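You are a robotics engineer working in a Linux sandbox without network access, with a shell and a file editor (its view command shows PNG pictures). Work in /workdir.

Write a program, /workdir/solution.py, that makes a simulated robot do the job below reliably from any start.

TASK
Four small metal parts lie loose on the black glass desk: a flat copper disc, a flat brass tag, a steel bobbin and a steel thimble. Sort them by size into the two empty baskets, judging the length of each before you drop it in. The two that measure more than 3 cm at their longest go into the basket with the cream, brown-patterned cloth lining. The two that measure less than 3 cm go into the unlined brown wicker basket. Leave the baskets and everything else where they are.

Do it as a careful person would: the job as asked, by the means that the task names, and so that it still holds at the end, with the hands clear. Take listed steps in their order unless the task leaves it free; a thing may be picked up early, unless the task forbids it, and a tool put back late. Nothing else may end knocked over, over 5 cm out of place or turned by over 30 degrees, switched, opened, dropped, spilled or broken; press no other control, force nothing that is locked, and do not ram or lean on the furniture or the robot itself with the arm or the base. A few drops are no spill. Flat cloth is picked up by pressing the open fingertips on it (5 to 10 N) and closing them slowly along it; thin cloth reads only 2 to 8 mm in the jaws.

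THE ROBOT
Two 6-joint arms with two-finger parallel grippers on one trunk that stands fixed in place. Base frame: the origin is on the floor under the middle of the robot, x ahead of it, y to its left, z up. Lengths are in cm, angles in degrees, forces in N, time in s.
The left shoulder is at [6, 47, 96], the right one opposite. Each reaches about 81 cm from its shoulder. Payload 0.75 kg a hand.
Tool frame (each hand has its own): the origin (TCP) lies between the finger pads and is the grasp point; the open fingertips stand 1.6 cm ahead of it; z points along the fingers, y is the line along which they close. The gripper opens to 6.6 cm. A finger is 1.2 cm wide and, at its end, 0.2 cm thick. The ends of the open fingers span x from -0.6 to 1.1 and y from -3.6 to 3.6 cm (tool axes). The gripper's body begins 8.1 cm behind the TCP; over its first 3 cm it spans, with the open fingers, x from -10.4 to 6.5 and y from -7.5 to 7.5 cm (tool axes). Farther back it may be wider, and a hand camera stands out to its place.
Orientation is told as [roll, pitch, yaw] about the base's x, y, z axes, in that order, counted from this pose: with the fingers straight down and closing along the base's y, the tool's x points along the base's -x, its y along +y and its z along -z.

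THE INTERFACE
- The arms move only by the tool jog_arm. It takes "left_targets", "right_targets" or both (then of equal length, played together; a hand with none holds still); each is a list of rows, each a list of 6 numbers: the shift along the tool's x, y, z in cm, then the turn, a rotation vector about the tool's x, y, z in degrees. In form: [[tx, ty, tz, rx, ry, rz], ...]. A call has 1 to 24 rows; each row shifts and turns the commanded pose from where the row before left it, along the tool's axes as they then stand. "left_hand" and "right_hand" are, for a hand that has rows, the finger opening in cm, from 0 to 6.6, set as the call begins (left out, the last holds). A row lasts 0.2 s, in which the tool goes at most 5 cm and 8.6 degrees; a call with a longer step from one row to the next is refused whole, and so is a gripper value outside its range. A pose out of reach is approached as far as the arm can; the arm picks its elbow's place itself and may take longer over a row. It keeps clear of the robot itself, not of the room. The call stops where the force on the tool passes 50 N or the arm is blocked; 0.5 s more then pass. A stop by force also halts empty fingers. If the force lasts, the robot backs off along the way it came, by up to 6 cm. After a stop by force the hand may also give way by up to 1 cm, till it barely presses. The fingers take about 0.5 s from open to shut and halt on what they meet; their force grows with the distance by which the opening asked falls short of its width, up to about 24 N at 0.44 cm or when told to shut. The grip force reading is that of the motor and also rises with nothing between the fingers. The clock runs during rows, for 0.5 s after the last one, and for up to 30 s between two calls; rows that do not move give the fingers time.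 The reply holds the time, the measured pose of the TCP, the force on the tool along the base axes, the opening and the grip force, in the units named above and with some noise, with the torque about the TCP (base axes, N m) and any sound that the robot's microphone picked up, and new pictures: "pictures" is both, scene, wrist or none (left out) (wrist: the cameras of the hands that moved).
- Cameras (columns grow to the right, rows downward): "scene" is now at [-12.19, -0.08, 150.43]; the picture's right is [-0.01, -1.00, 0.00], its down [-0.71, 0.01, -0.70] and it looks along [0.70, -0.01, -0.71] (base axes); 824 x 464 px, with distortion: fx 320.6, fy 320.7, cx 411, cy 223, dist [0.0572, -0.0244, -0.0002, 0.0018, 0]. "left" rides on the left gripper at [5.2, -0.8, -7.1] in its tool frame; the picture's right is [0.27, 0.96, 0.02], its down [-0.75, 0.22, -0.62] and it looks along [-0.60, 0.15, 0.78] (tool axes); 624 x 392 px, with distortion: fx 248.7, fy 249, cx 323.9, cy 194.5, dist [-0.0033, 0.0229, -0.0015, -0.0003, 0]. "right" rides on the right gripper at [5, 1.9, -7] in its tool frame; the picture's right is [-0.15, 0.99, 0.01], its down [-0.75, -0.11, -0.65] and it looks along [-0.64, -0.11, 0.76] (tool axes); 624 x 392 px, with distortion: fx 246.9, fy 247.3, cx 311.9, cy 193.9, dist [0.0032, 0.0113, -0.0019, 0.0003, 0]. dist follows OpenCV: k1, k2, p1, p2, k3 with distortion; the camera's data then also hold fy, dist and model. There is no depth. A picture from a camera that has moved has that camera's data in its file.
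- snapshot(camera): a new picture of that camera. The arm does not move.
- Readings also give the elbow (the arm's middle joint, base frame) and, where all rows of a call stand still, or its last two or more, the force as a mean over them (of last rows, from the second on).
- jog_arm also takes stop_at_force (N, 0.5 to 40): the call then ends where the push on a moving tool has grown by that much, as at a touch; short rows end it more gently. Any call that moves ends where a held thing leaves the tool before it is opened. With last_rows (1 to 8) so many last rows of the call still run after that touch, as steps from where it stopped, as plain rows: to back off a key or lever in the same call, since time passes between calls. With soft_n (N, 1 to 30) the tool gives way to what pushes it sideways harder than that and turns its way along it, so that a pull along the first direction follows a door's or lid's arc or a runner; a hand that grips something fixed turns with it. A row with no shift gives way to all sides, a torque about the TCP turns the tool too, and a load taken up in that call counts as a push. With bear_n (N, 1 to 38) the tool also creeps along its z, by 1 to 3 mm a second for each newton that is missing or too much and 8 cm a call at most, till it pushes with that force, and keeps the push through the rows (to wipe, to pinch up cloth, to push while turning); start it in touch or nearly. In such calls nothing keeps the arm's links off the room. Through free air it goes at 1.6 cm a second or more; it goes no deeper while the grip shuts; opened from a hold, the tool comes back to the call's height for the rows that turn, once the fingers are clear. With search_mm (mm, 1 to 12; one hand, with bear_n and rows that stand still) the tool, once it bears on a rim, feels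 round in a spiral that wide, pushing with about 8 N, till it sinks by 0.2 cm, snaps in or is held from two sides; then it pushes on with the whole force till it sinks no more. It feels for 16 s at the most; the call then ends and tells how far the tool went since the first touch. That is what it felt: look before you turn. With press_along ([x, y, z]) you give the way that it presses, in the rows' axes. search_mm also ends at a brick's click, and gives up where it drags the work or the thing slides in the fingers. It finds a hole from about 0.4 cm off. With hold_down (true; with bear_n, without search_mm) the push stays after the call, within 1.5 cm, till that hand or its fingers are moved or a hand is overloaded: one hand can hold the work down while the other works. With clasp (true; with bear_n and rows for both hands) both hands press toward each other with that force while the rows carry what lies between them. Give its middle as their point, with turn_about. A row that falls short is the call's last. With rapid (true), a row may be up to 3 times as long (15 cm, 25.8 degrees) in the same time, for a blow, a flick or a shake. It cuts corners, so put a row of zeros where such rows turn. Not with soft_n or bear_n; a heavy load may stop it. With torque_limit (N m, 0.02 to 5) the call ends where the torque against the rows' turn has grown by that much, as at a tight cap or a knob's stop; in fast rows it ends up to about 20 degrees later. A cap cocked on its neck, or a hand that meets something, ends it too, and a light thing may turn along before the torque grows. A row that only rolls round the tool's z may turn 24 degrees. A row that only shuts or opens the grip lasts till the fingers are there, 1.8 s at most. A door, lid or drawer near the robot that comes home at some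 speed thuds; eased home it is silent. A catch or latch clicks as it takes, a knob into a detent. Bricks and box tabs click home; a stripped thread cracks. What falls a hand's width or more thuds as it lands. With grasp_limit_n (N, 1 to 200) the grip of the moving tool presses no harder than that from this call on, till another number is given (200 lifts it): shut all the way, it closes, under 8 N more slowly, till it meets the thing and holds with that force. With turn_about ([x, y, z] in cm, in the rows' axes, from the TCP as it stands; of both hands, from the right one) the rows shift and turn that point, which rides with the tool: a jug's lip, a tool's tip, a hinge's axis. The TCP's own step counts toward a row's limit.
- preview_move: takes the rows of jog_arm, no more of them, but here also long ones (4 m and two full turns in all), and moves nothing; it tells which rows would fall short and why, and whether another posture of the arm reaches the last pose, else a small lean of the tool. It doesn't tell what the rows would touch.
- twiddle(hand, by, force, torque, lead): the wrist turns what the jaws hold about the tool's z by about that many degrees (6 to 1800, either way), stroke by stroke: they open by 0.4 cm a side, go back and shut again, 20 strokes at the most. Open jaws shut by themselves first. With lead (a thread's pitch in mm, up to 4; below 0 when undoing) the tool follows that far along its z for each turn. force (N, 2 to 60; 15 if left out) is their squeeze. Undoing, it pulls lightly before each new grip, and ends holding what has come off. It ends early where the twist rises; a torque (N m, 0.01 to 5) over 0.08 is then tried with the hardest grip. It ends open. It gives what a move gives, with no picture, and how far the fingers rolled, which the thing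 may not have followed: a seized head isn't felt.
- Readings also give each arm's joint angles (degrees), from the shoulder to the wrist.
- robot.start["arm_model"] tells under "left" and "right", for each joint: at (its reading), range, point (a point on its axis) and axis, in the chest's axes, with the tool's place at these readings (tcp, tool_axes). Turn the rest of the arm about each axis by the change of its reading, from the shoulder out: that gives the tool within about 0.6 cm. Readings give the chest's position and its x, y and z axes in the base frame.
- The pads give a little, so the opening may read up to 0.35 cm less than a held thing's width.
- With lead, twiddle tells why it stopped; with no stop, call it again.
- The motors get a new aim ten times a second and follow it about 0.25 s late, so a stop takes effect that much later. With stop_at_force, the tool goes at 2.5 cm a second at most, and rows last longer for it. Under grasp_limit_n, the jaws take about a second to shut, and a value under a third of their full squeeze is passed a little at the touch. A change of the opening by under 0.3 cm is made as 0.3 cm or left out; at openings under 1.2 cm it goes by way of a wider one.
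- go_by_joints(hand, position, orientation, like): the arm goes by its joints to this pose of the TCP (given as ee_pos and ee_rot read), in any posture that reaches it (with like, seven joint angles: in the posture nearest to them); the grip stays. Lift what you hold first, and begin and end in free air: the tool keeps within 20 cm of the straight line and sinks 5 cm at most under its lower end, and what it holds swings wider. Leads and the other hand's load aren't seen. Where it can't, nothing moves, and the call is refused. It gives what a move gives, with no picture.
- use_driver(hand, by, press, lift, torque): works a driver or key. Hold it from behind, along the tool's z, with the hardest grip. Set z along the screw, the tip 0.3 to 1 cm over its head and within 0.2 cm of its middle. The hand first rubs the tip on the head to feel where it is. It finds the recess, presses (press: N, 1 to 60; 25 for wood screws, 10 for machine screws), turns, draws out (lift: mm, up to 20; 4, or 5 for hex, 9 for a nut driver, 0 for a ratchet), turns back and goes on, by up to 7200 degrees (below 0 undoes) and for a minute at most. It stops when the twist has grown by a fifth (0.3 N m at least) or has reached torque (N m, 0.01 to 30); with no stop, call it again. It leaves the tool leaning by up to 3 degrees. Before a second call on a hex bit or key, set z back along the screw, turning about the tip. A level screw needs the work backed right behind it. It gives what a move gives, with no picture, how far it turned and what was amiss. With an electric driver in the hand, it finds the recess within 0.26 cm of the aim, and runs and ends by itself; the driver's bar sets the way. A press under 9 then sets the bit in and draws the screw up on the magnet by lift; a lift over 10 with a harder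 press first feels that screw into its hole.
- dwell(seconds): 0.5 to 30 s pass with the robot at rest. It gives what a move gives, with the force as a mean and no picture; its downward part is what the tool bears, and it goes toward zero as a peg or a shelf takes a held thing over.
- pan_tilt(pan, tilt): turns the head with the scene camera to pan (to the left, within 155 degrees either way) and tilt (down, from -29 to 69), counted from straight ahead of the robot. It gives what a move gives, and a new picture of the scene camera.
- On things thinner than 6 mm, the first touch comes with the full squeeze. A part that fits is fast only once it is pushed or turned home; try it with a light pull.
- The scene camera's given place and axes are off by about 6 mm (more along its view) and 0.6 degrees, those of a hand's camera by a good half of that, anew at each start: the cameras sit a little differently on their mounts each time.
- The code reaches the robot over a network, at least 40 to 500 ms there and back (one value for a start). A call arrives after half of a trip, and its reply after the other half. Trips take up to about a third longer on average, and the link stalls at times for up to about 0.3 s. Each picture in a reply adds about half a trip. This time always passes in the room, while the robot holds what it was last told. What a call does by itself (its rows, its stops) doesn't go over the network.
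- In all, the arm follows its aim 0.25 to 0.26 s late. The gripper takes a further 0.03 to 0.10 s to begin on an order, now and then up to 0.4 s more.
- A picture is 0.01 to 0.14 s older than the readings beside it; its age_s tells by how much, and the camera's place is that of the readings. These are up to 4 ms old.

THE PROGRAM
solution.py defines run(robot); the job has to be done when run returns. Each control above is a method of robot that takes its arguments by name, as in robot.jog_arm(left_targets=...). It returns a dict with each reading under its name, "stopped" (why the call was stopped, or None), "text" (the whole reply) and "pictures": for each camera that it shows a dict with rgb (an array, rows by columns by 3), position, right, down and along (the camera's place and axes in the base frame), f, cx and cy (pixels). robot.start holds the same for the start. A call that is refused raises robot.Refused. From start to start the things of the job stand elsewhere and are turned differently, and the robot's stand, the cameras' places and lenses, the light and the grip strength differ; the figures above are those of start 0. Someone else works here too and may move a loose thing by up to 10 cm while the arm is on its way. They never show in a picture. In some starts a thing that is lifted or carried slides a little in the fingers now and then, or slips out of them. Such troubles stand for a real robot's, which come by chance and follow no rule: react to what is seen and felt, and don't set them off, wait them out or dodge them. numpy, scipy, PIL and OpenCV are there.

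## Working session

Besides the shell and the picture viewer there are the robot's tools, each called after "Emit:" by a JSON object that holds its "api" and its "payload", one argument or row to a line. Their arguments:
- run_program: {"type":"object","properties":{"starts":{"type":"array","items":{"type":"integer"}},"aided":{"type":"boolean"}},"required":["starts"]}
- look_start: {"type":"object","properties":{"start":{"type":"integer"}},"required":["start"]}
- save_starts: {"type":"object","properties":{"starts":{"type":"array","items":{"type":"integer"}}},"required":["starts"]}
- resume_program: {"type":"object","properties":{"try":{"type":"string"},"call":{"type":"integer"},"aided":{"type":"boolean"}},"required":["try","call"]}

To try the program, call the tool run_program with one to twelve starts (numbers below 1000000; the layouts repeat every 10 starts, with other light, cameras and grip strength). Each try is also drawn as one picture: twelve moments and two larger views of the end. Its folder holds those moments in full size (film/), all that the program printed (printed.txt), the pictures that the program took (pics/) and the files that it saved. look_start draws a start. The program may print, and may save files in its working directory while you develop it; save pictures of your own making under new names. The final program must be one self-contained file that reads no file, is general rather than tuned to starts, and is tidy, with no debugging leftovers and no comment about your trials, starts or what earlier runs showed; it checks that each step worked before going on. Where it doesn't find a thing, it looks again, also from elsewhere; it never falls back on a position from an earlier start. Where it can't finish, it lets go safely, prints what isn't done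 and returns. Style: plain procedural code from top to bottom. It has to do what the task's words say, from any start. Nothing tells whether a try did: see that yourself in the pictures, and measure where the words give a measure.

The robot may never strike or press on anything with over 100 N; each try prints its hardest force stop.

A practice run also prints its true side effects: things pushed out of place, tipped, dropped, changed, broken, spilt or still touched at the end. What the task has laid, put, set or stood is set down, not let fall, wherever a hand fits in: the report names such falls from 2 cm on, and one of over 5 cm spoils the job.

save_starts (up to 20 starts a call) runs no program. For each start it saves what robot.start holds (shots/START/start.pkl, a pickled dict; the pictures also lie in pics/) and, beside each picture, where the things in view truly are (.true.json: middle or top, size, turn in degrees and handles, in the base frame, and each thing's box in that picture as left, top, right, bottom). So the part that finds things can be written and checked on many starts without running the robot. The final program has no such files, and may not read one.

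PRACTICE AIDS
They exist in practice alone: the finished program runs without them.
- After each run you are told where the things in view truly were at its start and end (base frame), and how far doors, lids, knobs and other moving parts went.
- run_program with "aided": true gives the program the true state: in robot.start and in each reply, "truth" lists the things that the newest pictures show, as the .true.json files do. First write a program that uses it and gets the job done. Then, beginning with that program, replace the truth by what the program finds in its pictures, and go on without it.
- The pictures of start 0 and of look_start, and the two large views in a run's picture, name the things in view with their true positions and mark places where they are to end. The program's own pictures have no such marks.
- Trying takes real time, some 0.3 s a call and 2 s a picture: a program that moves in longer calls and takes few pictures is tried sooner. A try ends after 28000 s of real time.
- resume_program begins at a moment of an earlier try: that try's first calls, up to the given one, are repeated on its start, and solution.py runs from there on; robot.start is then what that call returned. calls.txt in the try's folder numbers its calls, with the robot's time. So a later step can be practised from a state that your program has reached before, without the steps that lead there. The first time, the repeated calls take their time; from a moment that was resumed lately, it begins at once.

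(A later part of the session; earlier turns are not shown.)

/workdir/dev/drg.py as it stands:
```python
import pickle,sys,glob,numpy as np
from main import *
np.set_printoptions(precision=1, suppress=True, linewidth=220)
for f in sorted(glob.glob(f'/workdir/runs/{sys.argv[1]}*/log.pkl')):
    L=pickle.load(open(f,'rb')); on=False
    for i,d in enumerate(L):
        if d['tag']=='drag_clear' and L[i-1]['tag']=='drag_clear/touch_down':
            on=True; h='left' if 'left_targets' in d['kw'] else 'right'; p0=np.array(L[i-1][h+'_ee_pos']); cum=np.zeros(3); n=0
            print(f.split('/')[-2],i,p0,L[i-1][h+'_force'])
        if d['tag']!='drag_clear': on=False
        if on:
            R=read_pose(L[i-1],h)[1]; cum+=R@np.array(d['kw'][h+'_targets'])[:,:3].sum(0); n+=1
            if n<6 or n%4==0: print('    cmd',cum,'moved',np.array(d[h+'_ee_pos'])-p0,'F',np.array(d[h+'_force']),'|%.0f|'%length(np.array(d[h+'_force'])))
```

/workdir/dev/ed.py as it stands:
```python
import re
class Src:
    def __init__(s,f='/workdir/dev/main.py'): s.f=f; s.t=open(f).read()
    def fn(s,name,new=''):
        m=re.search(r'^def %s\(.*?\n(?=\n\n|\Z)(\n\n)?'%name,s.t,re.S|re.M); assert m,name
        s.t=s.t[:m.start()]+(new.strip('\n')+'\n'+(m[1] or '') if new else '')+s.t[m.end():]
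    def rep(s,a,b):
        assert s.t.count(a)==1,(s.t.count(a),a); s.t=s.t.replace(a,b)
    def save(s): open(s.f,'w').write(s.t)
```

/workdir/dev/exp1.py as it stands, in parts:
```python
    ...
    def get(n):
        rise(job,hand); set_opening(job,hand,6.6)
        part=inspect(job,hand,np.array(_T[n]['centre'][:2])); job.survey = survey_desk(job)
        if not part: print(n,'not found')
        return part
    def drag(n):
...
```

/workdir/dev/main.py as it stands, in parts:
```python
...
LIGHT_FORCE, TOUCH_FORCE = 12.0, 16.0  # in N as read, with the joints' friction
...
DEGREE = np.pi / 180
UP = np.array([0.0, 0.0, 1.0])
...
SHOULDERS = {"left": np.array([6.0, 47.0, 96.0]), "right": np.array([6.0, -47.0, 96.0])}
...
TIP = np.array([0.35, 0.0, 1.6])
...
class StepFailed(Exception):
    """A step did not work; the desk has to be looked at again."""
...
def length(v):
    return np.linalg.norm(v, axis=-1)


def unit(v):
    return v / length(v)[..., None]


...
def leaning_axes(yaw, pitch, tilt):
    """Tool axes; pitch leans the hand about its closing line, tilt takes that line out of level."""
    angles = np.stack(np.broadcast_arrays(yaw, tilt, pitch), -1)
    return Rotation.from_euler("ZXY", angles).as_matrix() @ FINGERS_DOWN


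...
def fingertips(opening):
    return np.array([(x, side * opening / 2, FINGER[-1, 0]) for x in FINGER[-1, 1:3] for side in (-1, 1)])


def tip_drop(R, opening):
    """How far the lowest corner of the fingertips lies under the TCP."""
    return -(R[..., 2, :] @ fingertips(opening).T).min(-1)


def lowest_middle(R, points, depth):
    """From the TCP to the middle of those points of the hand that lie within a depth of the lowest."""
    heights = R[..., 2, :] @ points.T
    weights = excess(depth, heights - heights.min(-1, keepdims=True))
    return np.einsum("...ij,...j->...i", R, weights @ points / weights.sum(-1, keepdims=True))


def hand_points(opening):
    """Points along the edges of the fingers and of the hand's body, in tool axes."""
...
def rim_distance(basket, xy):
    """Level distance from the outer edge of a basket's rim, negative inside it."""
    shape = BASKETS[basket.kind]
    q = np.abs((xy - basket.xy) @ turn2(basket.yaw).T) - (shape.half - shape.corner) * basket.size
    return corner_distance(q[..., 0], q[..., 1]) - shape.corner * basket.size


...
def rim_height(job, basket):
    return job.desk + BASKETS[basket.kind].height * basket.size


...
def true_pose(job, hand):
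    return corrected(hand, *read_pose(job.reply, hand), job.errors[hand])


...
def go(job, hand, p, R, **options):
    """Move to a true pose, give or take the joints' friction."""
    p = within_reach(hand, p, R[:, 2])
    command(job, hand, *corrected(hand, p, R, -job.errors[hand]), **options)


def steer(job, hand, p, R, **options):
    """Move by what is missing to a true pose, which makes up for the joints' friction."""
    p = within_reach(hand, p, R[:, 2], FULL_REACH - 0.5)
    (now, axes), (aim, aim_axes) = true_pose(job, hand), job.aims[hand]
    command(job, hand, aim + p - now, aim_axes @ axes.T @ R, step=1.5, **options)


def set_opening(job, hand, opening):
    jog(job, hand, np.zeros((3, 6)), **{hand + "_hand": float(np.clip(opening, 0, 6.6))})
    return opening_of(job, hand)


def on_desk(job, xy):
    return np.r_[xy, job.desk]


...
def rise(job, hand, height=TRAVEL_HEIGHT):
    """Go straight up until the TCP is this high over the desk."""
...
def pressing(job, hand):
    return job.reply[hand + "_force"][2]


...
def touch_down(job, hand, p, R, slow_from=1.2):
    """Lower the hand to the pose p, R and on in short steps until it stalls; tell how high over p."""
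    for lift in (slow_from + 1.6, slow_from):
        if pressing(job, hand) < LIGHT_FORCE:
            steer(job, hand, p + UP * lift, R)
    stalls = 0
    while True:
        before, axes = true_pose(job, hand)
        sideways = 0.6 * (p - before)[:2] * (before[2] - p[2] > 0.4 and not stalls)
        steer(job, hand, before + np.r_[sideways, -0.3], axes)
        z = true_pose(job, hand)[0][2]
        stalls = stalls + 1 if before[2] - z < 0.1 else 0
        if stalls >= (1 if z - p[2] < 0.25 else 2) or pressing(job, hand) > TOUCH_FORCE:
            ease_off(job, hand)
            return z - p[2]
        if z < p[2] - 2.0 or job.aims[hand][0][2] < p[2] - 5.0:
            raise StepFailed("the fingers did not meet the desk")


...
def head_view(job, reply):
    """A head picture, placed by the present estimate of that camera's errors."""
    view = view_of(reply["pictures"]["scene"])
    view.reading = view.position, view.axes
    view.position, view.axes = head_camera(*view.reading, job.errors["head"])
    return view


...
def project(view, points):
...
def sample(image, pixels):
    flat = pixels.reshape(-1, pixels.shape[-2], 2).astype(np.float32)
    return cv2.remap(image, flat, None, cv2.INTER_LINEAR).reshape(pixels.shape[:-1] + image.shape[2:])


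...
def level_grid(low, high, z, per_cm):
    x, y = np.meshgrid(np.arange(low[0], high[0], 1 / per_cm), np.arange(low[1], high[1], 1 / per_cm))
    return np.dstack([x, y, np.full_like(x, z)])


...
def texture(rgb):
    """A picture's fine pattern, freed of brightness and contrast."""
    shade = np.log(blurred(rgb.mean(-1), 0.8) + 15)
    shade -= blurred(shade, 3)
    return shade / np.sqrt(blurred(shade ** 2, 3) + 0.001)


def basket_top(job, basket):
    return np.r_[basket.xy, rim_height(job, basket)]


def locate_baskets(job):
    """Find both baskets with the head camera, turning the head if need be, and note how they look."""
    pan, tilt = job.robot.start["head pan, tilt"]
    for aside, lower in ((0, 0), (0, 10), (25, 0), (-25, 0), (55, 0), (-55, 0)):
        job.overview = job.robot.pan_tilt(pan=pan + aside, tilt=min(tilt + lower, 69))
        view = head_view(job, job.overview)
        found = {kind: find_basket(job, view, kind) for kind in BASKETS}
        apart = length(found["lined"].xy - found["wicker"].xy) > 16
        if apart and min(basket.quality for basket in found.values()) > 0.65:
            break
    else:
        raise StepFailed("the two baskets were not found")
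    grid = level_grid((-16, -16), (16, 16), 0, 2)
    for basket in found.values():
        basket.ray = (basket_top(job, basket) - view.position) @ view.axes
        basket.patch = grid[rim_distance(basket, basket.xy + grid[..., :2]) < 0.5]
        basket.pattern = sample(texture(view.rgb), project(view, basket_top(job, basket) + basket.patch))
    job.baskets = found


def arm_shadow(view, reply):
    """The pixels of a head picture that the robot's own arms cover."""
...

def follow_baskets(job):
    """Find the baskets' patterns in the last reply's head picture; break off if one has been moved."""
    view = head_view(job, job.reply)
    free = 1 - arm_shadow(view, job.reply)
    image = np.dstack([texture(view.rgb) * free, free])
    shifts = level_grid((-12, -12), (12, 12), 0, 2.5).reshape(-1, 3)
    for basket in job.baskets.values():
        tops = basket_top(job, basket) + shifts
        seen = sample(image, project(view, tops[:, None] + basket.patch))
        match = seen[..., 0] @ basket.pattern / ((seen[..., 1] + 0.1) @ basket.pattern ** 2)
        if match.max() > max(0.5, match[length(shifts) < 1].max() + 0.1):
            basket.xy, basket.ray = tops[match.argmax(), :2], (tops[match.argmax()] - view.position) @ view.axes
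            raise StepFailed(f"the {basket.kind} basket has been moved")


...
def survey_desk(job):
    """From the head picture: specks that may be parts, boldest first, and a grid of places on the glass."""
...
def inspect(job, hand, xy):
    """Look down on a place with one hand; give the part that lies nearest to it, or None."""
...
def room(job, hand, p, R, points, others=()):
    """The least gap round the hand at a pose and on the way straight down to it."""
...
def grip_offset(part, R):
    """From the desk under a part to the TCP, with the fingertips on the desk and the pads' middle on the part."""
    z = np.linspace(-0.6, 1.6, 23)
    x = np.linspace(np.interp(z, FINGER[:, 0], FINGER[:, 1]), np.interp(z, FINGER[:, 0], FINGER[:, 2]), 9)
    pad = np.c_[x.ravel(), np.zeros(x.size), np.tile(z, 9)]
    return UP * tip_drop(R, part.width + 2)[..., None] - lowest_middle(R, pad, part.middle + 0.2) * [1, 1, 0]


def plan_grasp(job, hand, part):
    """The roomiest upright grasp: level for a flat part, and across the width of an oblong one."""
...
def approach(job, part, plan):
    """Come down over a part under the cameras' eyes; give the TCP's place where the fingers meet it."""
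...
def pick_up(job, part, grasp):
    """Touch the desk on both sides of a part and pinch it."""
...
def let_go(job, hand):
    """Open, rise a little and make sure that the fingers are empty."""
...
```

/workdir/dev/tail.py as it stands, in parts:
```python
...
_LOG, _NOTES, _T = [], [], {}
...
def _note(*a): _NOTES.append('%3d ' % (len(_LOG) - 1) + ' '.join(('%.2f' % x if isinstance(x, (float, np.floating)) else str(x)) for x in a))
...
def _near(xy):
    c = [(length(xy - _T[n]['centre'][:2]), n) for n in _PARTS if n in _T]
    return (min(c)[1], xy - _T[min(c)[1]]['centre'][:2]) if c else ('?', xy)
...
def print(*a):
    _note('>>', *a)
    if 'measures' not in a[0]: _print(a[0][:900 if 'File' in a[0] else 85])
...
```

```bash
cd /workdir/dev && cat > e1.py <<'EOF'
from ed import *
s=Src()
s.rep('''    grid = level_grid((-16, -16), (16, 16), 0, 2)
    for basket in found.values():
        basket.ray = (basket_top(job, basket) - view.position) @ view.axes
        basket.patch = grid[rim_distance(basket, basket.xy + grid[..., :2]) < 0.5]
        basket.pattern = sample(texture(view.rgb), project(view, basket_top(job, basket) + basket.patch))
''','''    for basket in found.values():
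        basket.ray = (np.r_[basket.xy, rim_height(job, basket)] - view.position) @ view.axes
        grid = rim_grid(job, basket, 16)
        basket.pattern = sample(texture(view.rgb), project(view, grid)) * (rim_distance(basket, grid[..., :2]) < 0.5)
''')
s.fn('basket_top','''def rim_grid(job, basket, half):
    """A square of points round a basket's centre, at the height of its rim."""
    return level_grid(basket.xy - half, basket.xy + half + 0.1, rim_height(job, basket), 2.5)
''')
s.fn('follow_baskets','''def follow_baskets(job):
    """Find the baskets' patterns in the last reply's head picture; break off if one has been moved."""
    view = head_view(job, job.reply)
    free = 1 - arm_shadow(view, job.reply)
    shown = texture(view.rgb) * free
    for basket in job.baskets.values():
        pixels, centres = project(view, rim_grid(job, basket, 16 + 12)), rim_grid(job, basket, 12).reshape(-1, 3)
        match = (cv2.matchTemplate(sample(shown, pixels), basket.pattern, cv2.TM_CCORR)
                 / cv2.matchTemplate(sample(free, pixels) + 0.1, basket.pattern ** 2, cv2.TM_CCORR)).ravel()
        if match.max() > max(0.5, match[length(centres[:, :2] - basket.xy) < 1].max() + 0.1):
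            centre = centres[match.argmax()]
            basket.xy, basket.ray = centre[:2], (centre - view.position) @ view.axes
            raise StepFailed(f"the {basket.kind} basket has been moved")
''')
s.save()
EOF
python e1.py; grep -n basket_top main.py; grep -n -e 'has been moved' -e 'MOVE.*basket \[' ../runs/017_start102/notes.txt; python mem.py 017_start102 400 > fpa.txt & python mem.py 017_start108 400; wait; cat fpa.txt
```

```text
13: 17    TRUE MOVE inspect/measure wicker basket [64.1, -10.2, 84.6] [59.0, -9.4, 84.6] [19.9, 25.1, 12.0] 10.00
14: 17 >> Looking again: the wicker basket has been moved.
base 43.94
log 90.788
imports 142.432
Looking again: the part no longer shows where it was.
A part measures 2.3 cm, so it belongs in the wicker basket.
A part measures 6.0 cm, so it belongs in the lined basket.
A part measures 3.6 cm, so it belongs in the lined basket.
A part measures 1.8 cm, so it belongs in the wicker basket.
A part measures 1.9 cm, so it belongs in the wicker basket.
[213] {'fit_camera_mount': (63, 4), 'find_basket': (24, 15), 'survey_desk': (61, 10), 'plan_look': (3, 11), 'outlines': (24, 14), 'follow_baskets': (11, 13), 'head_sighting': (7, 13), 'calibrate': (5, 15), 'plan_grasp': (3, 11), 'plan_release': (6, 11), 'plan_set_down': (1, 10)} {'fit_camera_mount': 3.2, 'find_basket': 15.5, 'survey_desk': 2.0, 'plan_look': 5.1, 'outlines': 4.7, 'follow_baskets': 0.7, 'head_sighting': 0.1, 'calibrate': 40.9, 'plan_grasp': 5.9, 'plan_release': 21.9, 'plan_set_down': 0.0} 233.408
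base 43.86
log 94.164
imports 145.888
Looking again: the wicker basket has been moved.
A part measures 2.1 cm, so it belongs in the wicker basket.
A part measures 2.1 cm, so it belongs in the wicker basket.
A part measures 1.8 cm, so it belongs in the wicker basket.
A part measures 3.7 cm, so it belongs in the lined basket.
A part measures 2.2 cm, so it belongs in the wicker basket.
A part measures 6.1 cm, so it belongs in the lined basket.
[252] {'fit_camera_mount': (63, 4), 'find_basket': (24, 15), 'survey_desk': (61, 10), 'plan_look': (3, 11), 'outlines': (24, 14), 'follow_baskets': (11, 13), 'head_sighting': (7, 13), 'calibrate': (5, 15), 'plan_grasp': (3, 11), 'plan_release': (6, 11), 'plan_drag': (3, 10), 'plan_set_down': (1, 10)} {'fit_camera_mount': 3.7, 'find_basket': 17.5, 'survey_desk': 2.4, 'plan_look': 6.4, 'outlines': 5.3, 'follow_baskets': 0.8, 'head_sighting': 0.1, 'calibrate': 58.0, 'plan_grasp': 5.7, 'plan_release': 24.6, 'plan_drag': 0.8, 'plan_set_down': 0.1} 236.82
```

```bash
cd /workdir && grep -v -e '  sight' -e '   cal' -e release -e 'grasp right.*False' -e ' head ' -e 'MOVE put' -e measures runs/017_start103/notes.txt | cut -c1-140 | uniq | tail -52; python dev/drg.py 017_start103 2>&1 | head -40
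```

```text
132    TRUE MOVE locate_baskets copper disc [62.6, 32.2, 83.3] [62.3, 32.5, 79.3] [3.6, 3.6, 0.3] -157.00
137 inspect left [68.  18.5] thimble [ 0.04 -0.08] 1.94 1.94 0 True l [-0.2  0.2] q0.87 w [-0.3 -0.1] q0.95
137   grasp left [ 13. -42.  11.] True gap 0.07 price 30.59 t 0.23
137   grasp left [ 13. -42.  11.] True gap 0.07 price 30.59 t 0.22
137   DRAG left [ 0.65  0.36 -0.67] [-0.25 -0.73 -0.64] [-10.94  -5.02   0.  ] gap 1.34 t 0.55
154   touch [0.08 0.02 1.16] [ 0.5  0.4 -0.5] [-16.5, 12.6, 8.8]
156 >> Looking again: the fingers are off the part.
162    TRUE MOVE locate_baskets thimble [66.4, 18.6, 80.0] [66.8, 18.9, 80.0] [2.0, 2.0, 2.3] 118.00
163 inspect left [37.25 34.  ] None
164 inspect left [43.25 43.25] None
166 inspect left [53.25 35.  ] None
169 inspect right [ 55.25 -29.25] None
175 inspect left [68.25 19.75] thimble [ 0.03 -0.13] 2.00 2.00 0 True l [-0.4  0. ] q0.86 w [-0.3 -0.1] q0.95
175   grasp left [-165.   41.   -9.] True gap -0.27 price 34.96 t 0.23
175   grasp left [-165.   41.   -9.] True gap -0.27 price 34.96 t 0.22
175   DRAG left [ 0.65  0.38 -0.66] [-0.75  0.22 -0.62] [-12.83  -5.27   0.  ] gap 1.13 t 0.53
186   touch [0.27 0.06 2.06] [ 0.4 -0.3 -0.7] [4.9, -3.2, 4.7]
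187 >> Looking again: the fingers are off the part.
198   not on desk [75.46 25.13] thimble [8.46 6.03]
198   false shape [75.91 25.38] 2.32 1.31 thimble [8.91 6.27]
198 inspect left [82.  22.5] None
204   false shape [ 91.61 -52.19] 5.50 2.93 steel bobbin [ 27.01 -29.49]
204 inspect right [ 82.5 -43. ] None
210 inspect left [67.   19.25] thimble [ 0.06 -0.  ] 1.94 1.94 0 True l [-0.5  0.1] q0.87 w [-0.3  0. ] q0.95
210   grasp left [-165.   44.  -11.] True gap -0.25 price 35.29 t 0.21
210   grasp left [-165.   44.  -11.] True gap -0.25 price 35.29 t 0.23
210   DRAG left [ 0.64  0.37 -0.67] [-0.76  0.15 -0.64] [-11.56  -5.6    0.  ] gap 1.11 t 0.55
225   touch [0.14 0.   0.85] [ 0.3  0.1 -0.6] [3.1, -2.4, 5.3]
228 >> Looking again: the fingers are off the part.
234    TRUE MOVE locate_baskets thimble [67.0, 19.1, 80.0] [64.0, 19.8, 80.0] [2.0, 2.0, 2.3] 116.00
239 inspect left [65.25 20.25] thimble [ 0.05 -0.08] 1.94 1.94 0 True l [-0.5  0. ] q0.87 w [-0.4  0. ] q0.95
239   grasp left [-119.   35.   19.] False gap -0.32 price 38.61 t 0.20
239   grasp left [-119.   35.   19.] False gap -0.32 price 38.61 t 0.22
239   DRAG left [ 0.62  0.48 -0.62] [0.01 0.79 0.62] [-10.05  -6.22   0.  ] gap 1.02 t 0.53
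253   touch [0.11 0.11 1.  ] [-0.3 -0.6 -0.2] [-19.5, 16.0, 6.7]
270    TRUE MOVE locate_baskets thimble [64.0, 19.8, 80.0] [52.9, 13.1, 80.0] [2.0, 2.0, 2.3] 116.00
276 inspect left [54.  13.5] thimble [ 0.02 -0.01] 2.00 2.00 0 False l [-0.5  0. ] q0.87 w [-0.4  0. ] q0.95
276   grasp left [-168.    8.    0.] True gap 3.00 price 0.22 t 0.13
289   touch [ 0.13 -0.1   0.1 ] [ 0.3 -0.5 -0.3] [-9.4, 7.4, 7.4]
290 PICKED 1.76 32.90
300   touch [-0.09  0.1   0.06] [ 0.3 -0.3  0.1] [-12.8, 20.7, 5.9]
304 RELAYED [array([40.5,  0. ])]
310    TRUE MOVE locate_baskets thimble [40.8, 0.0, 92.8] [40.0, 0.2, 80.0] [2.0, 2.0, 2.3] 87.00
315 inspect left [40.5  0. ] thimble [ 0.03 -0.1 ] 1.96 1.81 0 True l [-0.5  0. ] q0.87 w [-0.4 -0. ] q0.95
315   grasp left [74.  9. -0.] True gap 7.68 price 0.26 t 0.11
315   grasp right [-71.  10.   0.] True gap 6.65 price 0.44 t 0.15
323 inspect right [40.03  0.1 ] thimble [-0.06 -0.  ] 1.98 1.81 0 True l [-0.5  0.1] q0.87 w [-0.4  0. ] q0.95
323   grasp right [-71.   9.   1.] True gap 6.93 price 0.32 t 0.11
341   touch [ 0.19  0.09 -0.08] [-0.6  0.2  0.1] [-2.4, -5.1, 11.2]
342 PICKED 1.76 33.00
352 PUT {'lined': 2, 'wicker': 2}
357    TRUE MOVE locate_baskets thimble [59.3, -20.5, 87.4] [67.5, -20.8, 80.0] [2.0, 2.0, 2.3] 122.00
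017_start103 155 [65.7 18.3 82.1] [-16.5, 12.6, 8.8]
    cmd [-0.8 -0.4 -0. ] moved [-0.5 -0.3 -0. ] F [ 23.  -18.8   4.4] |30|
    cmd [-2.  -0.9 -0. ] moved [-2.3 -0.6 -2.3] F [ 27.2 -21.2  -3.8] |35|
017_start103 187 [66.3 19.  83.2] [4.9, -3.2, 4.7]
    cmd [-0.9 -0.4 -0. ] moved [-1.2 -0.2 -1.5] F [ 18.  -13.6  -2.9] |23|
017_start103 226 [66.3 19.4 82. ] [3.1, -2.4, 5.3]
    cmd [-0.9 -0.4 -0. ] moved [-0.4  0.  -0.1] F [ 26.8 -17.8   3.8] |32|
    cmd [-2.3 -1.3 -0. ] moved [-1.9 -0.9 -0.4] F [ 9.9 -6.5 -0.4] |12|
    cmd [-3.1 -1.7 -0.1] moved [-3.2 -1.2 -2. ] F [ 23.9 -18.7  -4.4] |31|
017_start103 254 [63.9 19.2 82.1] [-19.5, 16.0, 6.7]
    cmd [-0.8 -0.5 -0. ] moved [-0.5 -0.1 -0. ] F [ 25.4 -19.3   2.7] |32|
    cmd [-2.  -1.5 -0. ] moved [-1.5 -0.9 -0. ] F [ 24.3 -15.7   2.2] |29|
    cmd [-3.1 -2.1 -0.1] moved [-2.5 -1.6 -0. ] F [ 8.7 -3.2  4.1] |10|
    cmd [-4.  -2.5 -0.1] moved [-3.2 -2.2 -0. ] F [ 22.5 -16.5   2.5] |28|
    cmd [-4.9 -2.9 -0.1] moved [-4.1 -2.6 -0.1] F [ 21.8 -17.2   2.7] |28|
    cmd [-7.5 -4.7 -0.2] moved [-6.7 -4.3 -0. ] F [ 19.6 -15.3   4.2] |25|
    cmd [-10.9  -6.7  -0.3] moved [-10.   -6.4  -0. ] F [ 18.5 -19.2   3.6] |27|
```

```bash
cd /workdir/dev && grep -c matchTemplate main.py && cat > e1.py <<'EOF'
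from ed import *
s=Src()
s.rep('''        if stalls >= (1 if z - p[2] < 0.25 else 2) or pressing(job, hand) > TOUCH_FORCE:
''','''        by_friction = np.searchsorted([0.25, 0.8, 1.4], z - p[2])  # stalls high over p take longer to be believed
        if stalls > by_friction or pressing(job, hand) > TOUCH_FORCE:
''')
s.save()
EOF
grep -q by_friction main.py || python e1.py
cat > exp3.py <<'EOF'

follow_baskets=lambda job: None
_cmd=command
def command(job,hand,goal,axes,step=3.0,pictures='none'): return _cmd(job,hand,goal,axes,step,{'both':'wrist','scene':'none'}.get(pictures,pictures))
def _axes(z,y):
    z=unit(np.array(z)); y=np.array(y); y=unit(y-z*(y@z)); return np.stack([np.cross(y,z),y,z],-1)
_RZ=Rotation.from_euler('z',-6,degrees=True).as_matrix()
_P1=_RZ@_axes((.65,.38,-.66),(-.75,.22,-.62)); _P2=_RZ@_axes((.65,.36,-.67),(-.25,-.73,-.64))
_D1=_RZ@np.array([-.92,-.39,0]); _D2=_RZ@np.array([-1,-.1,0.])
def _corner(R,d,b): return R,d,UP*1.1-lowest_middle(R,fingertips(.5),.08)-b*d
def _face(R,d,b):
    n=R[:,1]*-np.sign(R[2,1]); tip=R@TIP+n*.25
    return R,d,UP*(1.1+tip_drop(R,.5))-(tip+b*unit(n*[1,1,0])-.3*unit(R[:,2]*[1,1,0]))*[1,1,0]
_V={'P1b.1':_corner(_P1,_D1,.1),'P1b.4':_corner(_P1,_D1,.4),'P1b.8':_corner(_P1,_D1,.8),'face':_face(_P1,_D2,.55),'P2b.4':_corner(_P2,_D1,.4)}
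_AT=(SHOULDERS['left']+_RZ@[60.4,-28.4,0])[:2]
class _Done(Exception): pass
def _thimble(job):
    h='left'; rise(job,h); set_opening(job,h,6.6); job.setbacks=[]
    job.parts=job.parts[-2:]
    for q in job.parts: q.same_as_last=False
    for _ in range(2):
        part=inspect(job,h,np.array(_T['thimble']['centre'][:2]))
        if part and _near(part.xy)[0]=='thimble': return part
    raise StepFailed('no thimble')
def find_part(job):
    h='left'; locate_baskets(job); job.survey=survey_desk(job)
    names=list(_V); k=int(abs(job.robot.start['left_ee_pos'][0])*100); todo=[names[(k+i)%len(names)] for i in range(2*len(names))]
    part=None
    for _ in range(26):
        if not todo: break
        try:
            part=part or _thimble(job)
            if length(part.xy-_AT)>2:
                g=plan_grasp(job,h,part); g.R=leaning_axes(-30*DEGREE,-32*DEGREE,0); g.offset=grip_offset(part,g.R); g.possible=True
                if room(job,h,on_desk(job,part.xy)+g.offset,g.R,hand_points(4))<1.5: g=plan_grasp(job,h,part)
                pick_up(job,part,g); p=true_pose(job,h)[0]; go(job,h,p+UP*7,g.R)
                p=on_desk(job,_AT)+g.offset; go(job,h,p+UP*7,g.R); touch_down(job,h,p,g.R); let_go(job,h)
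                _T['thimble']=dict(_T['thimble'],centre=[*_AT,_T['thimble']['centre'][2]])
                part=_thimble(job)
            R,d,off=_V[todo[0]]; drag=SimpleNamespace(hand=h,R=R,offset=off,way_up=UP+.35*d,opening=0,shift=7*d)
            p=approach(job,part,drag); t0=_T['thimble']; a=np.array(t0['centre'])
            t=touch_down(job,h,p,R,2.1); start,R=true_pose(job,h); zs=[]; side=np.cross(UP,d)
            for goal in np.linspace(start,start+drag.shift,9)[1:]:
                steer(job,h,np.r_[goal[:2],true_pose(job,h)[0][2]],R); zs.append(true_pose(job,h)[0][2]-start[2])
                if zs[-1]+t<-.85: break
            part=None; part=_thimble(job); b=np.array(_T['thimble']['centre'])
            _note('RESULT',todo.pop(0),'under top %.2f'%(t0['size'][2]-1.1-t),'err %.2f %.2f'%((start-p)@d,(start-p)@side),'moved %.1f %.1f %.1f'%((b-a)@d,(b-a)@side,b[2]-a[2]),np.round(zs,1))
        except StepFailed as e:
            _note('FAILED',str(e)[:60]); part=None
    raise _Done
_run2=_run
def _run(robot):
    try: _run2(robot)
    except _Done: pass
EOF
cat main.py tail.py exp3.py > ../solution.py; cd .. && python -c "exec(open('solution.py').read()); print(_AT,{k:v[2] for k,v in _V.items()})" ; cd dev; python - <<'EOF'
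G={}; exec(open('/workdir/solution.py').read(),G); print(G['_AT'],{k:v[2] for k,v in G['_V'].items()})
EOF
```

```text
2
[63.1  12.44]
[63.1  12.44] {'P1b.1': array([-0.82,  0.17,  2.65]), 'P1b.4': array([-0.53,  0.26,  2.65]), 'P1b.8': array([-0.15,  0.38,  2.65]), 'face': array([-0.13, -0.34,  2.65]), 'P2b.4': array([-0.56, -0.24,  2.37])}
```

Emit:
{"api": "run_program", "payload": {
  "starts": [1,11,21,31,41,51],
  "aided": true
}}

```text
start 1: the program ran to its end; ended at 1157 s after 742 calls; force stops 0; side effects: none; picture: runs/018_start1/film.png
truly, at the start (base frame, cm): thimble middle [61.7, 3.8, 79.6], turned -70.0 degrees; wicker basket middle [62.4, -15.2, 84.5], turned -19.0 degrees; steel bobbin middle [49.1, 4.8, 79.1], turned -12.0 degrees; brass fob middle [42.7, 17.2, 78.7], turned 88.0 degrees; lined basket middle [77.3, 28.8, 83.0], turned -178.0 degrees; copper disc middle [50.2, 21.5, 78.7], turned 42.0 degrees
truly, at the end (base frame, cm): thimble middle [55.4, 12.3, 79.6], turned -78.0 degrees; wicker basket middle [62.4, -15.2, 84.5], turned -19.0 degrees; steel bobbin middle [49.1, 4.8, 79.1], turned -12.0 degrees; brass fob middle [42.7, 17.2, 78.7], turned 88.0 degrees; lined basket middle [77.3, 28.8, 83.0], turned -178.0 degrees; copper disc middle [50.2, 21.5, 78.7], turned 42.0 degrees
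743 calls 156 pics

start 11: the program ran to its end; ended at 1511 s after 767 calls; force stops 0; side effects: none; picture: runs/018_start11/film.png
truly, at the start (base frame, cm): thimble middle [61.7, 3.8, 79.6], turned -70.0 degrees; wicker basket middle [62.4, -15.2, 84.5], turned -19.0 degrees; steel bobbin middle [49.1, 4.8, 79.1], turned -12.0 degrees; brass fob middle [42.7, 17.2, 78.7], turned 88.0 degrees; lined basket middle [77.3, 28.8, 83.0], turned -178.0 degrees; copper disc middle [50.2, 21.5, 78.7], turned 42.0 degrees
truly, at the end (base frame, cm): thimble middle [56.8, 11.1, 79.6], turned -75.0 degrees; wicker basket middle [62.4, -15.2, 84.5], turned -19.0 degrees; steel bobbin middle [49.1, 4.8, 79.1], turned -12.0 degrees; brass fob middle [42.7, 17.2, 78.7], turned 88.0 degrees; lined basket middle [77.3, 28.8, 83.0], turned -178.0 degrees; copper disc middle [50.2, 21.5, 78.7], turned 42.0 degrees
768 calls 173 pics

start 21: the program ran to its end; ended at 1045 s after 708 calls; force stops 0; side effects: none; picture: runs/018_start21/film.png
truly, at the start (base frame, cm): thimble middle [61.7, 3.7, 79.6], turned -70.0 degrees; wicker basket middle [62.4, -15.3, 84.5], turned -19.0 degrees; steel bobbin middle [49.1, 4.8, 79.1], turned -12.0 degrees; brass fob middle [42.7, 17.2, 78.7], turned 88.0 degrees; lined basket middle [77.3, 28.8, 83.0], turned -178.0 degrees; copper disc middle [50.2, 21.4, 78.7], turned 42.0 degrees
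truly, at the end (base frame, cm): thimble middle [56.0, 13.1, 79.6], turned -73.0 degrees; wicker basket middle [62.4, -15.3, 84.5], turned -19.0 degrees; steel bobbin middle [49.1, 4.8, 79.1], turned -12.0 degrees; brass fob middle [42.7, 17.2, 78.7], turned 88.0 degrees; lined basket middle [77.5, 28.8, 83.0], turned -178.0 degrees; copper disc middle [50.2, 21.4, 78.7], turned 42.0 degrees
709 calls 154 pics

start 31: the program ran to its end; ended at 347 s after 233 calls; force stops 0; side effects: none; picture: runs/018_start31/film.png
truly, at the start (base frame, cm): thimble middle [61.7, 3.8, 79.6], turned -70.0 degrees; wicker basket middle [62.4, -15.2, 84.5], turned -19.0 degrees; steel bobbin middle [49.1, 4.8, 79.1], turned -12.0 degrees; brass fob middle [42.7, 17.2, 78.7], turned 88.0 degrees; lined basket middle [77.3, 28.8, 83.0], turned -178.0 degrees; copper disc middle [50.2, 21.5, 78.7], turned 42.0 degrees
truly, at the end (base frame, cm): thimble middle [69.3, 18.4, 79.4], turned -11.0 degrees; wicker basket middle [62.4, -15.2, 84.5], turned -19.0 degrees; steel bobbin middle [49.1, 4.8, 79.1], turned -12.0 degrees; brass fob middle [42.7, 17.2, 78.7], turned 88.0 degrees; lined basket middle [77.3, 28.7, 83.0], turned -178.0 degrees; copper disc middle [50.2, 21.5, 78.7], turned 42.0 degrees; white cloth middle [98.1, 28.6, 77.7], its own corners [[111.1, 38.9, 66.3], [78.1, 40.4, 75.7], [85.0, 9.5, 78.6], [118.5, 17.1, 78.6]], 82% lying open
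234 calls 88 pics

start 41: the program ran to its end; ended at 1670 s after 893 calls; force stops 0; side effects: none; picture: runs/018_start41/film.png
truly, at the start (base frame, cm): thimble middle [61.7, 3.7, 79.6], turned -70.0 degrees; wicker basket middle [62.4, -15.3, 84.5], turned -19.0 degrees; steel bobbin middle [49.1, 4.8, 79.1], turned -12.0 degrees; brass fob middle [42.7, 17.2, 78.7], turned 88.0 degrees; lined basket middle [77.3, 28.8, 83.0], turned -178.0 degrees; copper disc middle [50.2, 21.4, 78.7], turned 42.0 degrees
truly, at the end (base frame, cm): thimble middle [56.2, 11.3, 79.6], turned -73.0 degrees; wicker basket middle [62.4, -15.3, 84.5], turned -19.0 degrees; steel bobbin middle [49.1, 4.8, 79.1], turned -12.0 degrees; brass fob middle [42.7, 17.2, 78.7], turned 88.0 degrees; lined basket middle [77.5, 28.8, 83.0], turned -178.0 degrees; copper disc middle [50.2, 21.4, 78.7], turned 42.0 degrees
894 calls 232 pics

start 51: the program ran to its end; ended at 1599 s after 851 calls; force stops 0; side effects: none; picture: runs/018_start51/film.png
truly, at the start (base frame, cm): thimble middle [61.7, 3.7, 79.6], turned -70.0 degrees; wicker basket middle [62.4, -15.3, 84.5], turned -19.0 degrees; steel bobbin middle [49.1, 4.8, 79.1], turned -12.0 degrees; brass fob middle [42.7, 17.2, 78.7], turned 88.0 degrees; lined basket middle [77.3, 28.8, 83.0], turned -178.0 degrees; copper disc middle [50.2, 21.4, 78.7], turned 42.0 degrees
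truly, at the end (base frame, cm): thimble middle [56.1, 11.0, 79.6], turned -79.0 degrees; wicker basket middle [62.4, -15.3, 84.5], turned -19.0 degrees; steel bobbin middle [49.1, 4.8, 79.1], turned -12.0 degrees; brass fob middle [42.7, 17.2, 78.7], turned 88.0 degrees; lined basket middle [77.3, 28.7, 83.0], turned -178.0 degrees; copper disc middle [50.2, 21.4, 78.7], turned 42.0 degrees
852 calls 162 pics
```

```bash
cd /workdir/runs && grep RESULT 018_*/notes.txt | sed 's/018_start//; s/\/notes.txt: */ /; s/RESULT //; s/  */ /g' | sort -k3,3 -s; grep -h FAILED 018_*/notes.txt | cut -c5- | sort | uniq -c; grep -e STOP -e '>>' 018_*/notes.txt | cut -c1-150
```

```text
1 383 P1b.1 under top 0.49 err -0.11 0.08 moved 1.2 -2.1 0.0 [-1.3 -1.8]
1 742 P1b.1 under top 0.51 err -0.20 0.07 moved 7.8 -1.4 0.0 [-0.5 -0.5 -0.5 -0.5 -0.5 -0.5 -0.5 -0.5]
11 286 P1b.1 under top 0.04 err -0.24 0.17 moved 7.4 -0.5 0.0 [-0.1 -0. -0.1 -0. -0. -0.1 -0.1 -0. ]
11 630 P1b.1 under top 0.43 err -0.13 -0.03 moved 7.8 -0.9 0.0 [-0.1 -0. -0.1 -0. -0. -0.1 -0.1 -0.1]
21 161 P1b.1 under top 0.48 err -0.11 0.11 moved 7.8 -0.5 0.0 [-0. -0. -0. -0. -0.1 -0. -0. -0.1]
21 501 P1b.1 under top 0.49 err -0.18 0.07 moved 2.8 -5.0 0.0 [-1.8]
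41 304 P1b.1 under top 0.20 err -0.19 0.04 moved 7.3 -0.4 0.0 [-0. -0. -0. -0. -0. -0. -0. -0.]
41 669 P1b.1 under top 0.48 err -0.15 0.03 moved 7.7 -0.8 0.0 [-0.1 -0. -0.1 -0.1 -0.1 -0.1 -0.1 -0.1]
51 170 P1b.1 under top 0.54 err -0.15 0.01 moved 8.0 -0.9 0.0 [-0. -0. -0. -0. -0. -0.1 -0.1 -0. ]
51 544 P1b.1 under top 0.61 err -0.12 0.09 moved 8.0 -1.0 0.0 [-0.1 -0. -0.1 -0. -0. -0. -0.1 -0.1]
1 104 P1b.4 under top 0.18 err -0.14 0.14 moved 7.7 -0.4 0.0 [-0.1 -0.1 -0.1 -0.1 -0.1 -0.1 -0.1 -0.1]
1 452 P1b.4 under top 0.30 err -0.25 0.18 moved 7.6 -1.8 0.0 [-1.1 -1.2 -1.2 -1.1 -1.2 -1.2 -1.2 -1.2]
11 356 P1b.4 under top 0.21 err -0.19 0.07 moved 7.6 -0.3 0.0 [-0. -0.1 -0.1 -0. -0.1 -0. -0.1 -0.1]
11 701 P1b.4 under top 0.21 err -0.30 0.15 moved 7.5 -0.2 0.0 [-0.1 -0.1 -0.1 -0.1 -0.1 -0.1 -0.1 -0. ]
21 232 P1b.4 under top 0.28 err -0.30 0.08 moved 7.4 -0.4 0.0 [-0. -0. -0. -0. -0. -0. -0. -0.]
21 569 P1b.4 under top 0.34 err -0.12 0.00 moved 7.5 -0.4 0.0 [-0.1 -0.1 -0.1 -0.1 -0.1 -0.1 -0.1 -0.1]
41 377 P1b.4 under top 0.37 err -0.08 0.07 moved 7.7 -0.5 0.0 [-0.1 -0.1 -0.1 -0. -0.1 -0.1 -0.1 -0.1]
51 245 P1b.4 under top 0.26 err -0.27 0.11 moved 7.4 -0.5 0.0 [-0. -0. -0. -0.1 -0.1 -0.1 -0.2 -0.1]
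51 618 P1b.4 under top 0.35 err -0.16 0.20 moved 7.8 -0.5 0.0 [-0.2 -0.2 -0.2 -0.2 -0.2 -0.2 -0.2 -0.2]
1 175 P1b.8 under top 0.25 err -0.20 0.15 moved 7.4 -0.3 0.0 [-0. -0. -0.1 -0. -0.1 -0. -0.1 -0. ]
1 528 P1b.8 under top 0.39 err -0.18 0.12 moved 7.3 -0.4 0.0 [-0. -0. -0. -0. -0. -0.1 -0. -0. ]
11 425 P1b.8 under top 0.26 err -0.32 0.16 moved 7.2 -0.3 0.0 [-0. -0. -0. -0. -0. -0. -0. -0.]
11 767 P1b.8 under top 0.42 err -0.26 0.04 moved 7.2 -0.4 0.0 [ 0. -0. -0. -0. -0. -0. -0. -0.]
21 302 P1b.8 under top 0.40 err -0.13 -0.01 moved 7.4 -0.6 0.0 [-0.1 -0.1 -0. -0. -0. -0. -0. -0.1]
21 638 P1b.8 under top 0.38 err -0.13 0.03 moved 7.4 -0.1 0.0 [-0. -0. -0. -0. -0. -0. -0. -0.]
41 81 P1b.8 under top 1.28 err 0.47 -0.94 moved -0.0 0.6 0.0 [-1.]
41 448 P1b.8 under top 0.39 err -0.18 -0.03 moved 7.2 -0.3 0.0 [-0.1 -0.1 -0.1 -0.1 -0. -0.1 -0.1 -0.1]
51 317 P1b.8 under top 0.26 err -0.20 0.16 moved 7.5 -0.2 0.0 [-0. -0.1 -0. -0. -0. -0. -0. -0. ]
51 695 P1b.8 under top 0.45 err -0.31 0.11 moved 7.4 -0.5 0.0 [ 0. -0. -0. -0. -0. -0. -0. -0.]
1 319 P2b.4 under top 0.25 err -0.24 0.07 moved 7.6 -0.2 0.0 [-0.1 -0. -0.1 -0. -0. -0. -0.1 -0.1]
1 672 P2b.4 under top 0.25 err -0.27 0.04 moved 7.6 -0.2 0.0 [-0. -0. -0. -0. -0. -0. -0.1 -0. ]
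11 215 P2b.4 under top 0.19 err -0.26 0.15 moved 7.3 -0.0 0.0 [-0.1 -0. -0. -0. -0.1 -0. -0. -0.1]
11 562 P2b.4 under top 0.20 err -0.17 0.05 moved 7.5 -0.3 0.0 [-0.1 -0. -0.1 -0.1 -0.1 -0.1 -0.1 -0. ]
21 92 P2b.4 under top 0.85 err 0.51 -1.10 moved 7.5 0.1 0.0 [-0. -0. -0. -0. -0. -0. -0.1 -0. ]
21 439 P2b.4 under top 0.23 err -0.24 0.11 moved 7.5 -0.1 0.0 [-0. -0. -0. -0.1 -0.1 -0.1 -0.1 -0.1]
41 236 P2b.4 under top 0.29 err -0.23 -0.02 moved 7.4 -0.3 0.0 [-0.1 -0.1 -0. -0. -0. -0.1 -0.1 -0.1]
41 601 P2b.4 under top 0.33 err -0.14 0.06 moved 7.6 -0.2 0.0 [-0. -0. -0. -0. -0. -0. -0. -0.]
51 468 P2b.4 under top 0.23 err -0.23 0.09 moved 7.7 -0.2 0.0 [-0.1 -0. -0. -0. -0. -0. -0. -0. ]
51 851 P2b.4 under top 0.23 err -0.23 0.15 moved 7.8 -0.1 0.0 [-0.1 -0.1 -0.1 -0.1 -0.1 -0.1 -0.1 -0.1]
1 249 face under top 0.77 err -0.09 0.06 moved 7.5 -0.4 0.0 [-0. -0. -0. -0. -0. -0. -0. -0.]
1 602 face under top 0.58 err 0.03 -0.22 moved 7.7 -0.5 0.0 [-0. -0. -0.1 -0. -0.1 -0.1 -0.1 -0.1]
11 147 face under top 0.63 err -0.20 0.05 moved 7.7 -0.3 0.0 [-0. -0. -0. -0.1 -0. -0.1 -0. -0. ]
11 495 face under top 0.42 err 0.15 -0.14 moved 7.5 -0.2 0.0 [-0. -0.1 -0.1 -0.1 -0.1 -0.1 -0.1 -0.1]
21 371 face under top 0.73 err -0.19 0.03 moved 7.5 -0.2 0.0 [ 0. -0. -0. -0. -0. 0. 0. 0.]
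21 708 face under top 0.55 err -0.08 -0.11 moved 7.4 -0.2 0.0 [-0. -0. -0. -0. -0. -0. -0. -0.]
41 166 face under top 0.71 err -0.26 -0.01 moved 7.5 -0.4 0.0 [-0.1 -0.1 -0. -0.1 -0.1 -0.1 -0.1 -0.1]
41 518 face under top 0.59 err -0.02 -0.23 moved 7.5 -0.3 0.0 [-0. -0.1 -0.1 -0. -0. -0. -0.1 -0. ]
51 391 face under top 0.55 err -0.04 -0.09 moved 7.5 -0.3 0.0 [-0. -0. -0. -0. -0.1 -0. -0. -0. ]
51 772 face under top 0.40 err 0.15 -0.37 moved 7.9 -0.6 0.0 [-0.4 -0.4 -0.4 -0.3 -0.3 -0.3 -0.4 -0.3]
     25 FAILED no thimble
      2 FAILED the arm fell short of a pose
      1 FAILED the fingers did not close on the part
     22 FAILED the part no longer shows where it was
```

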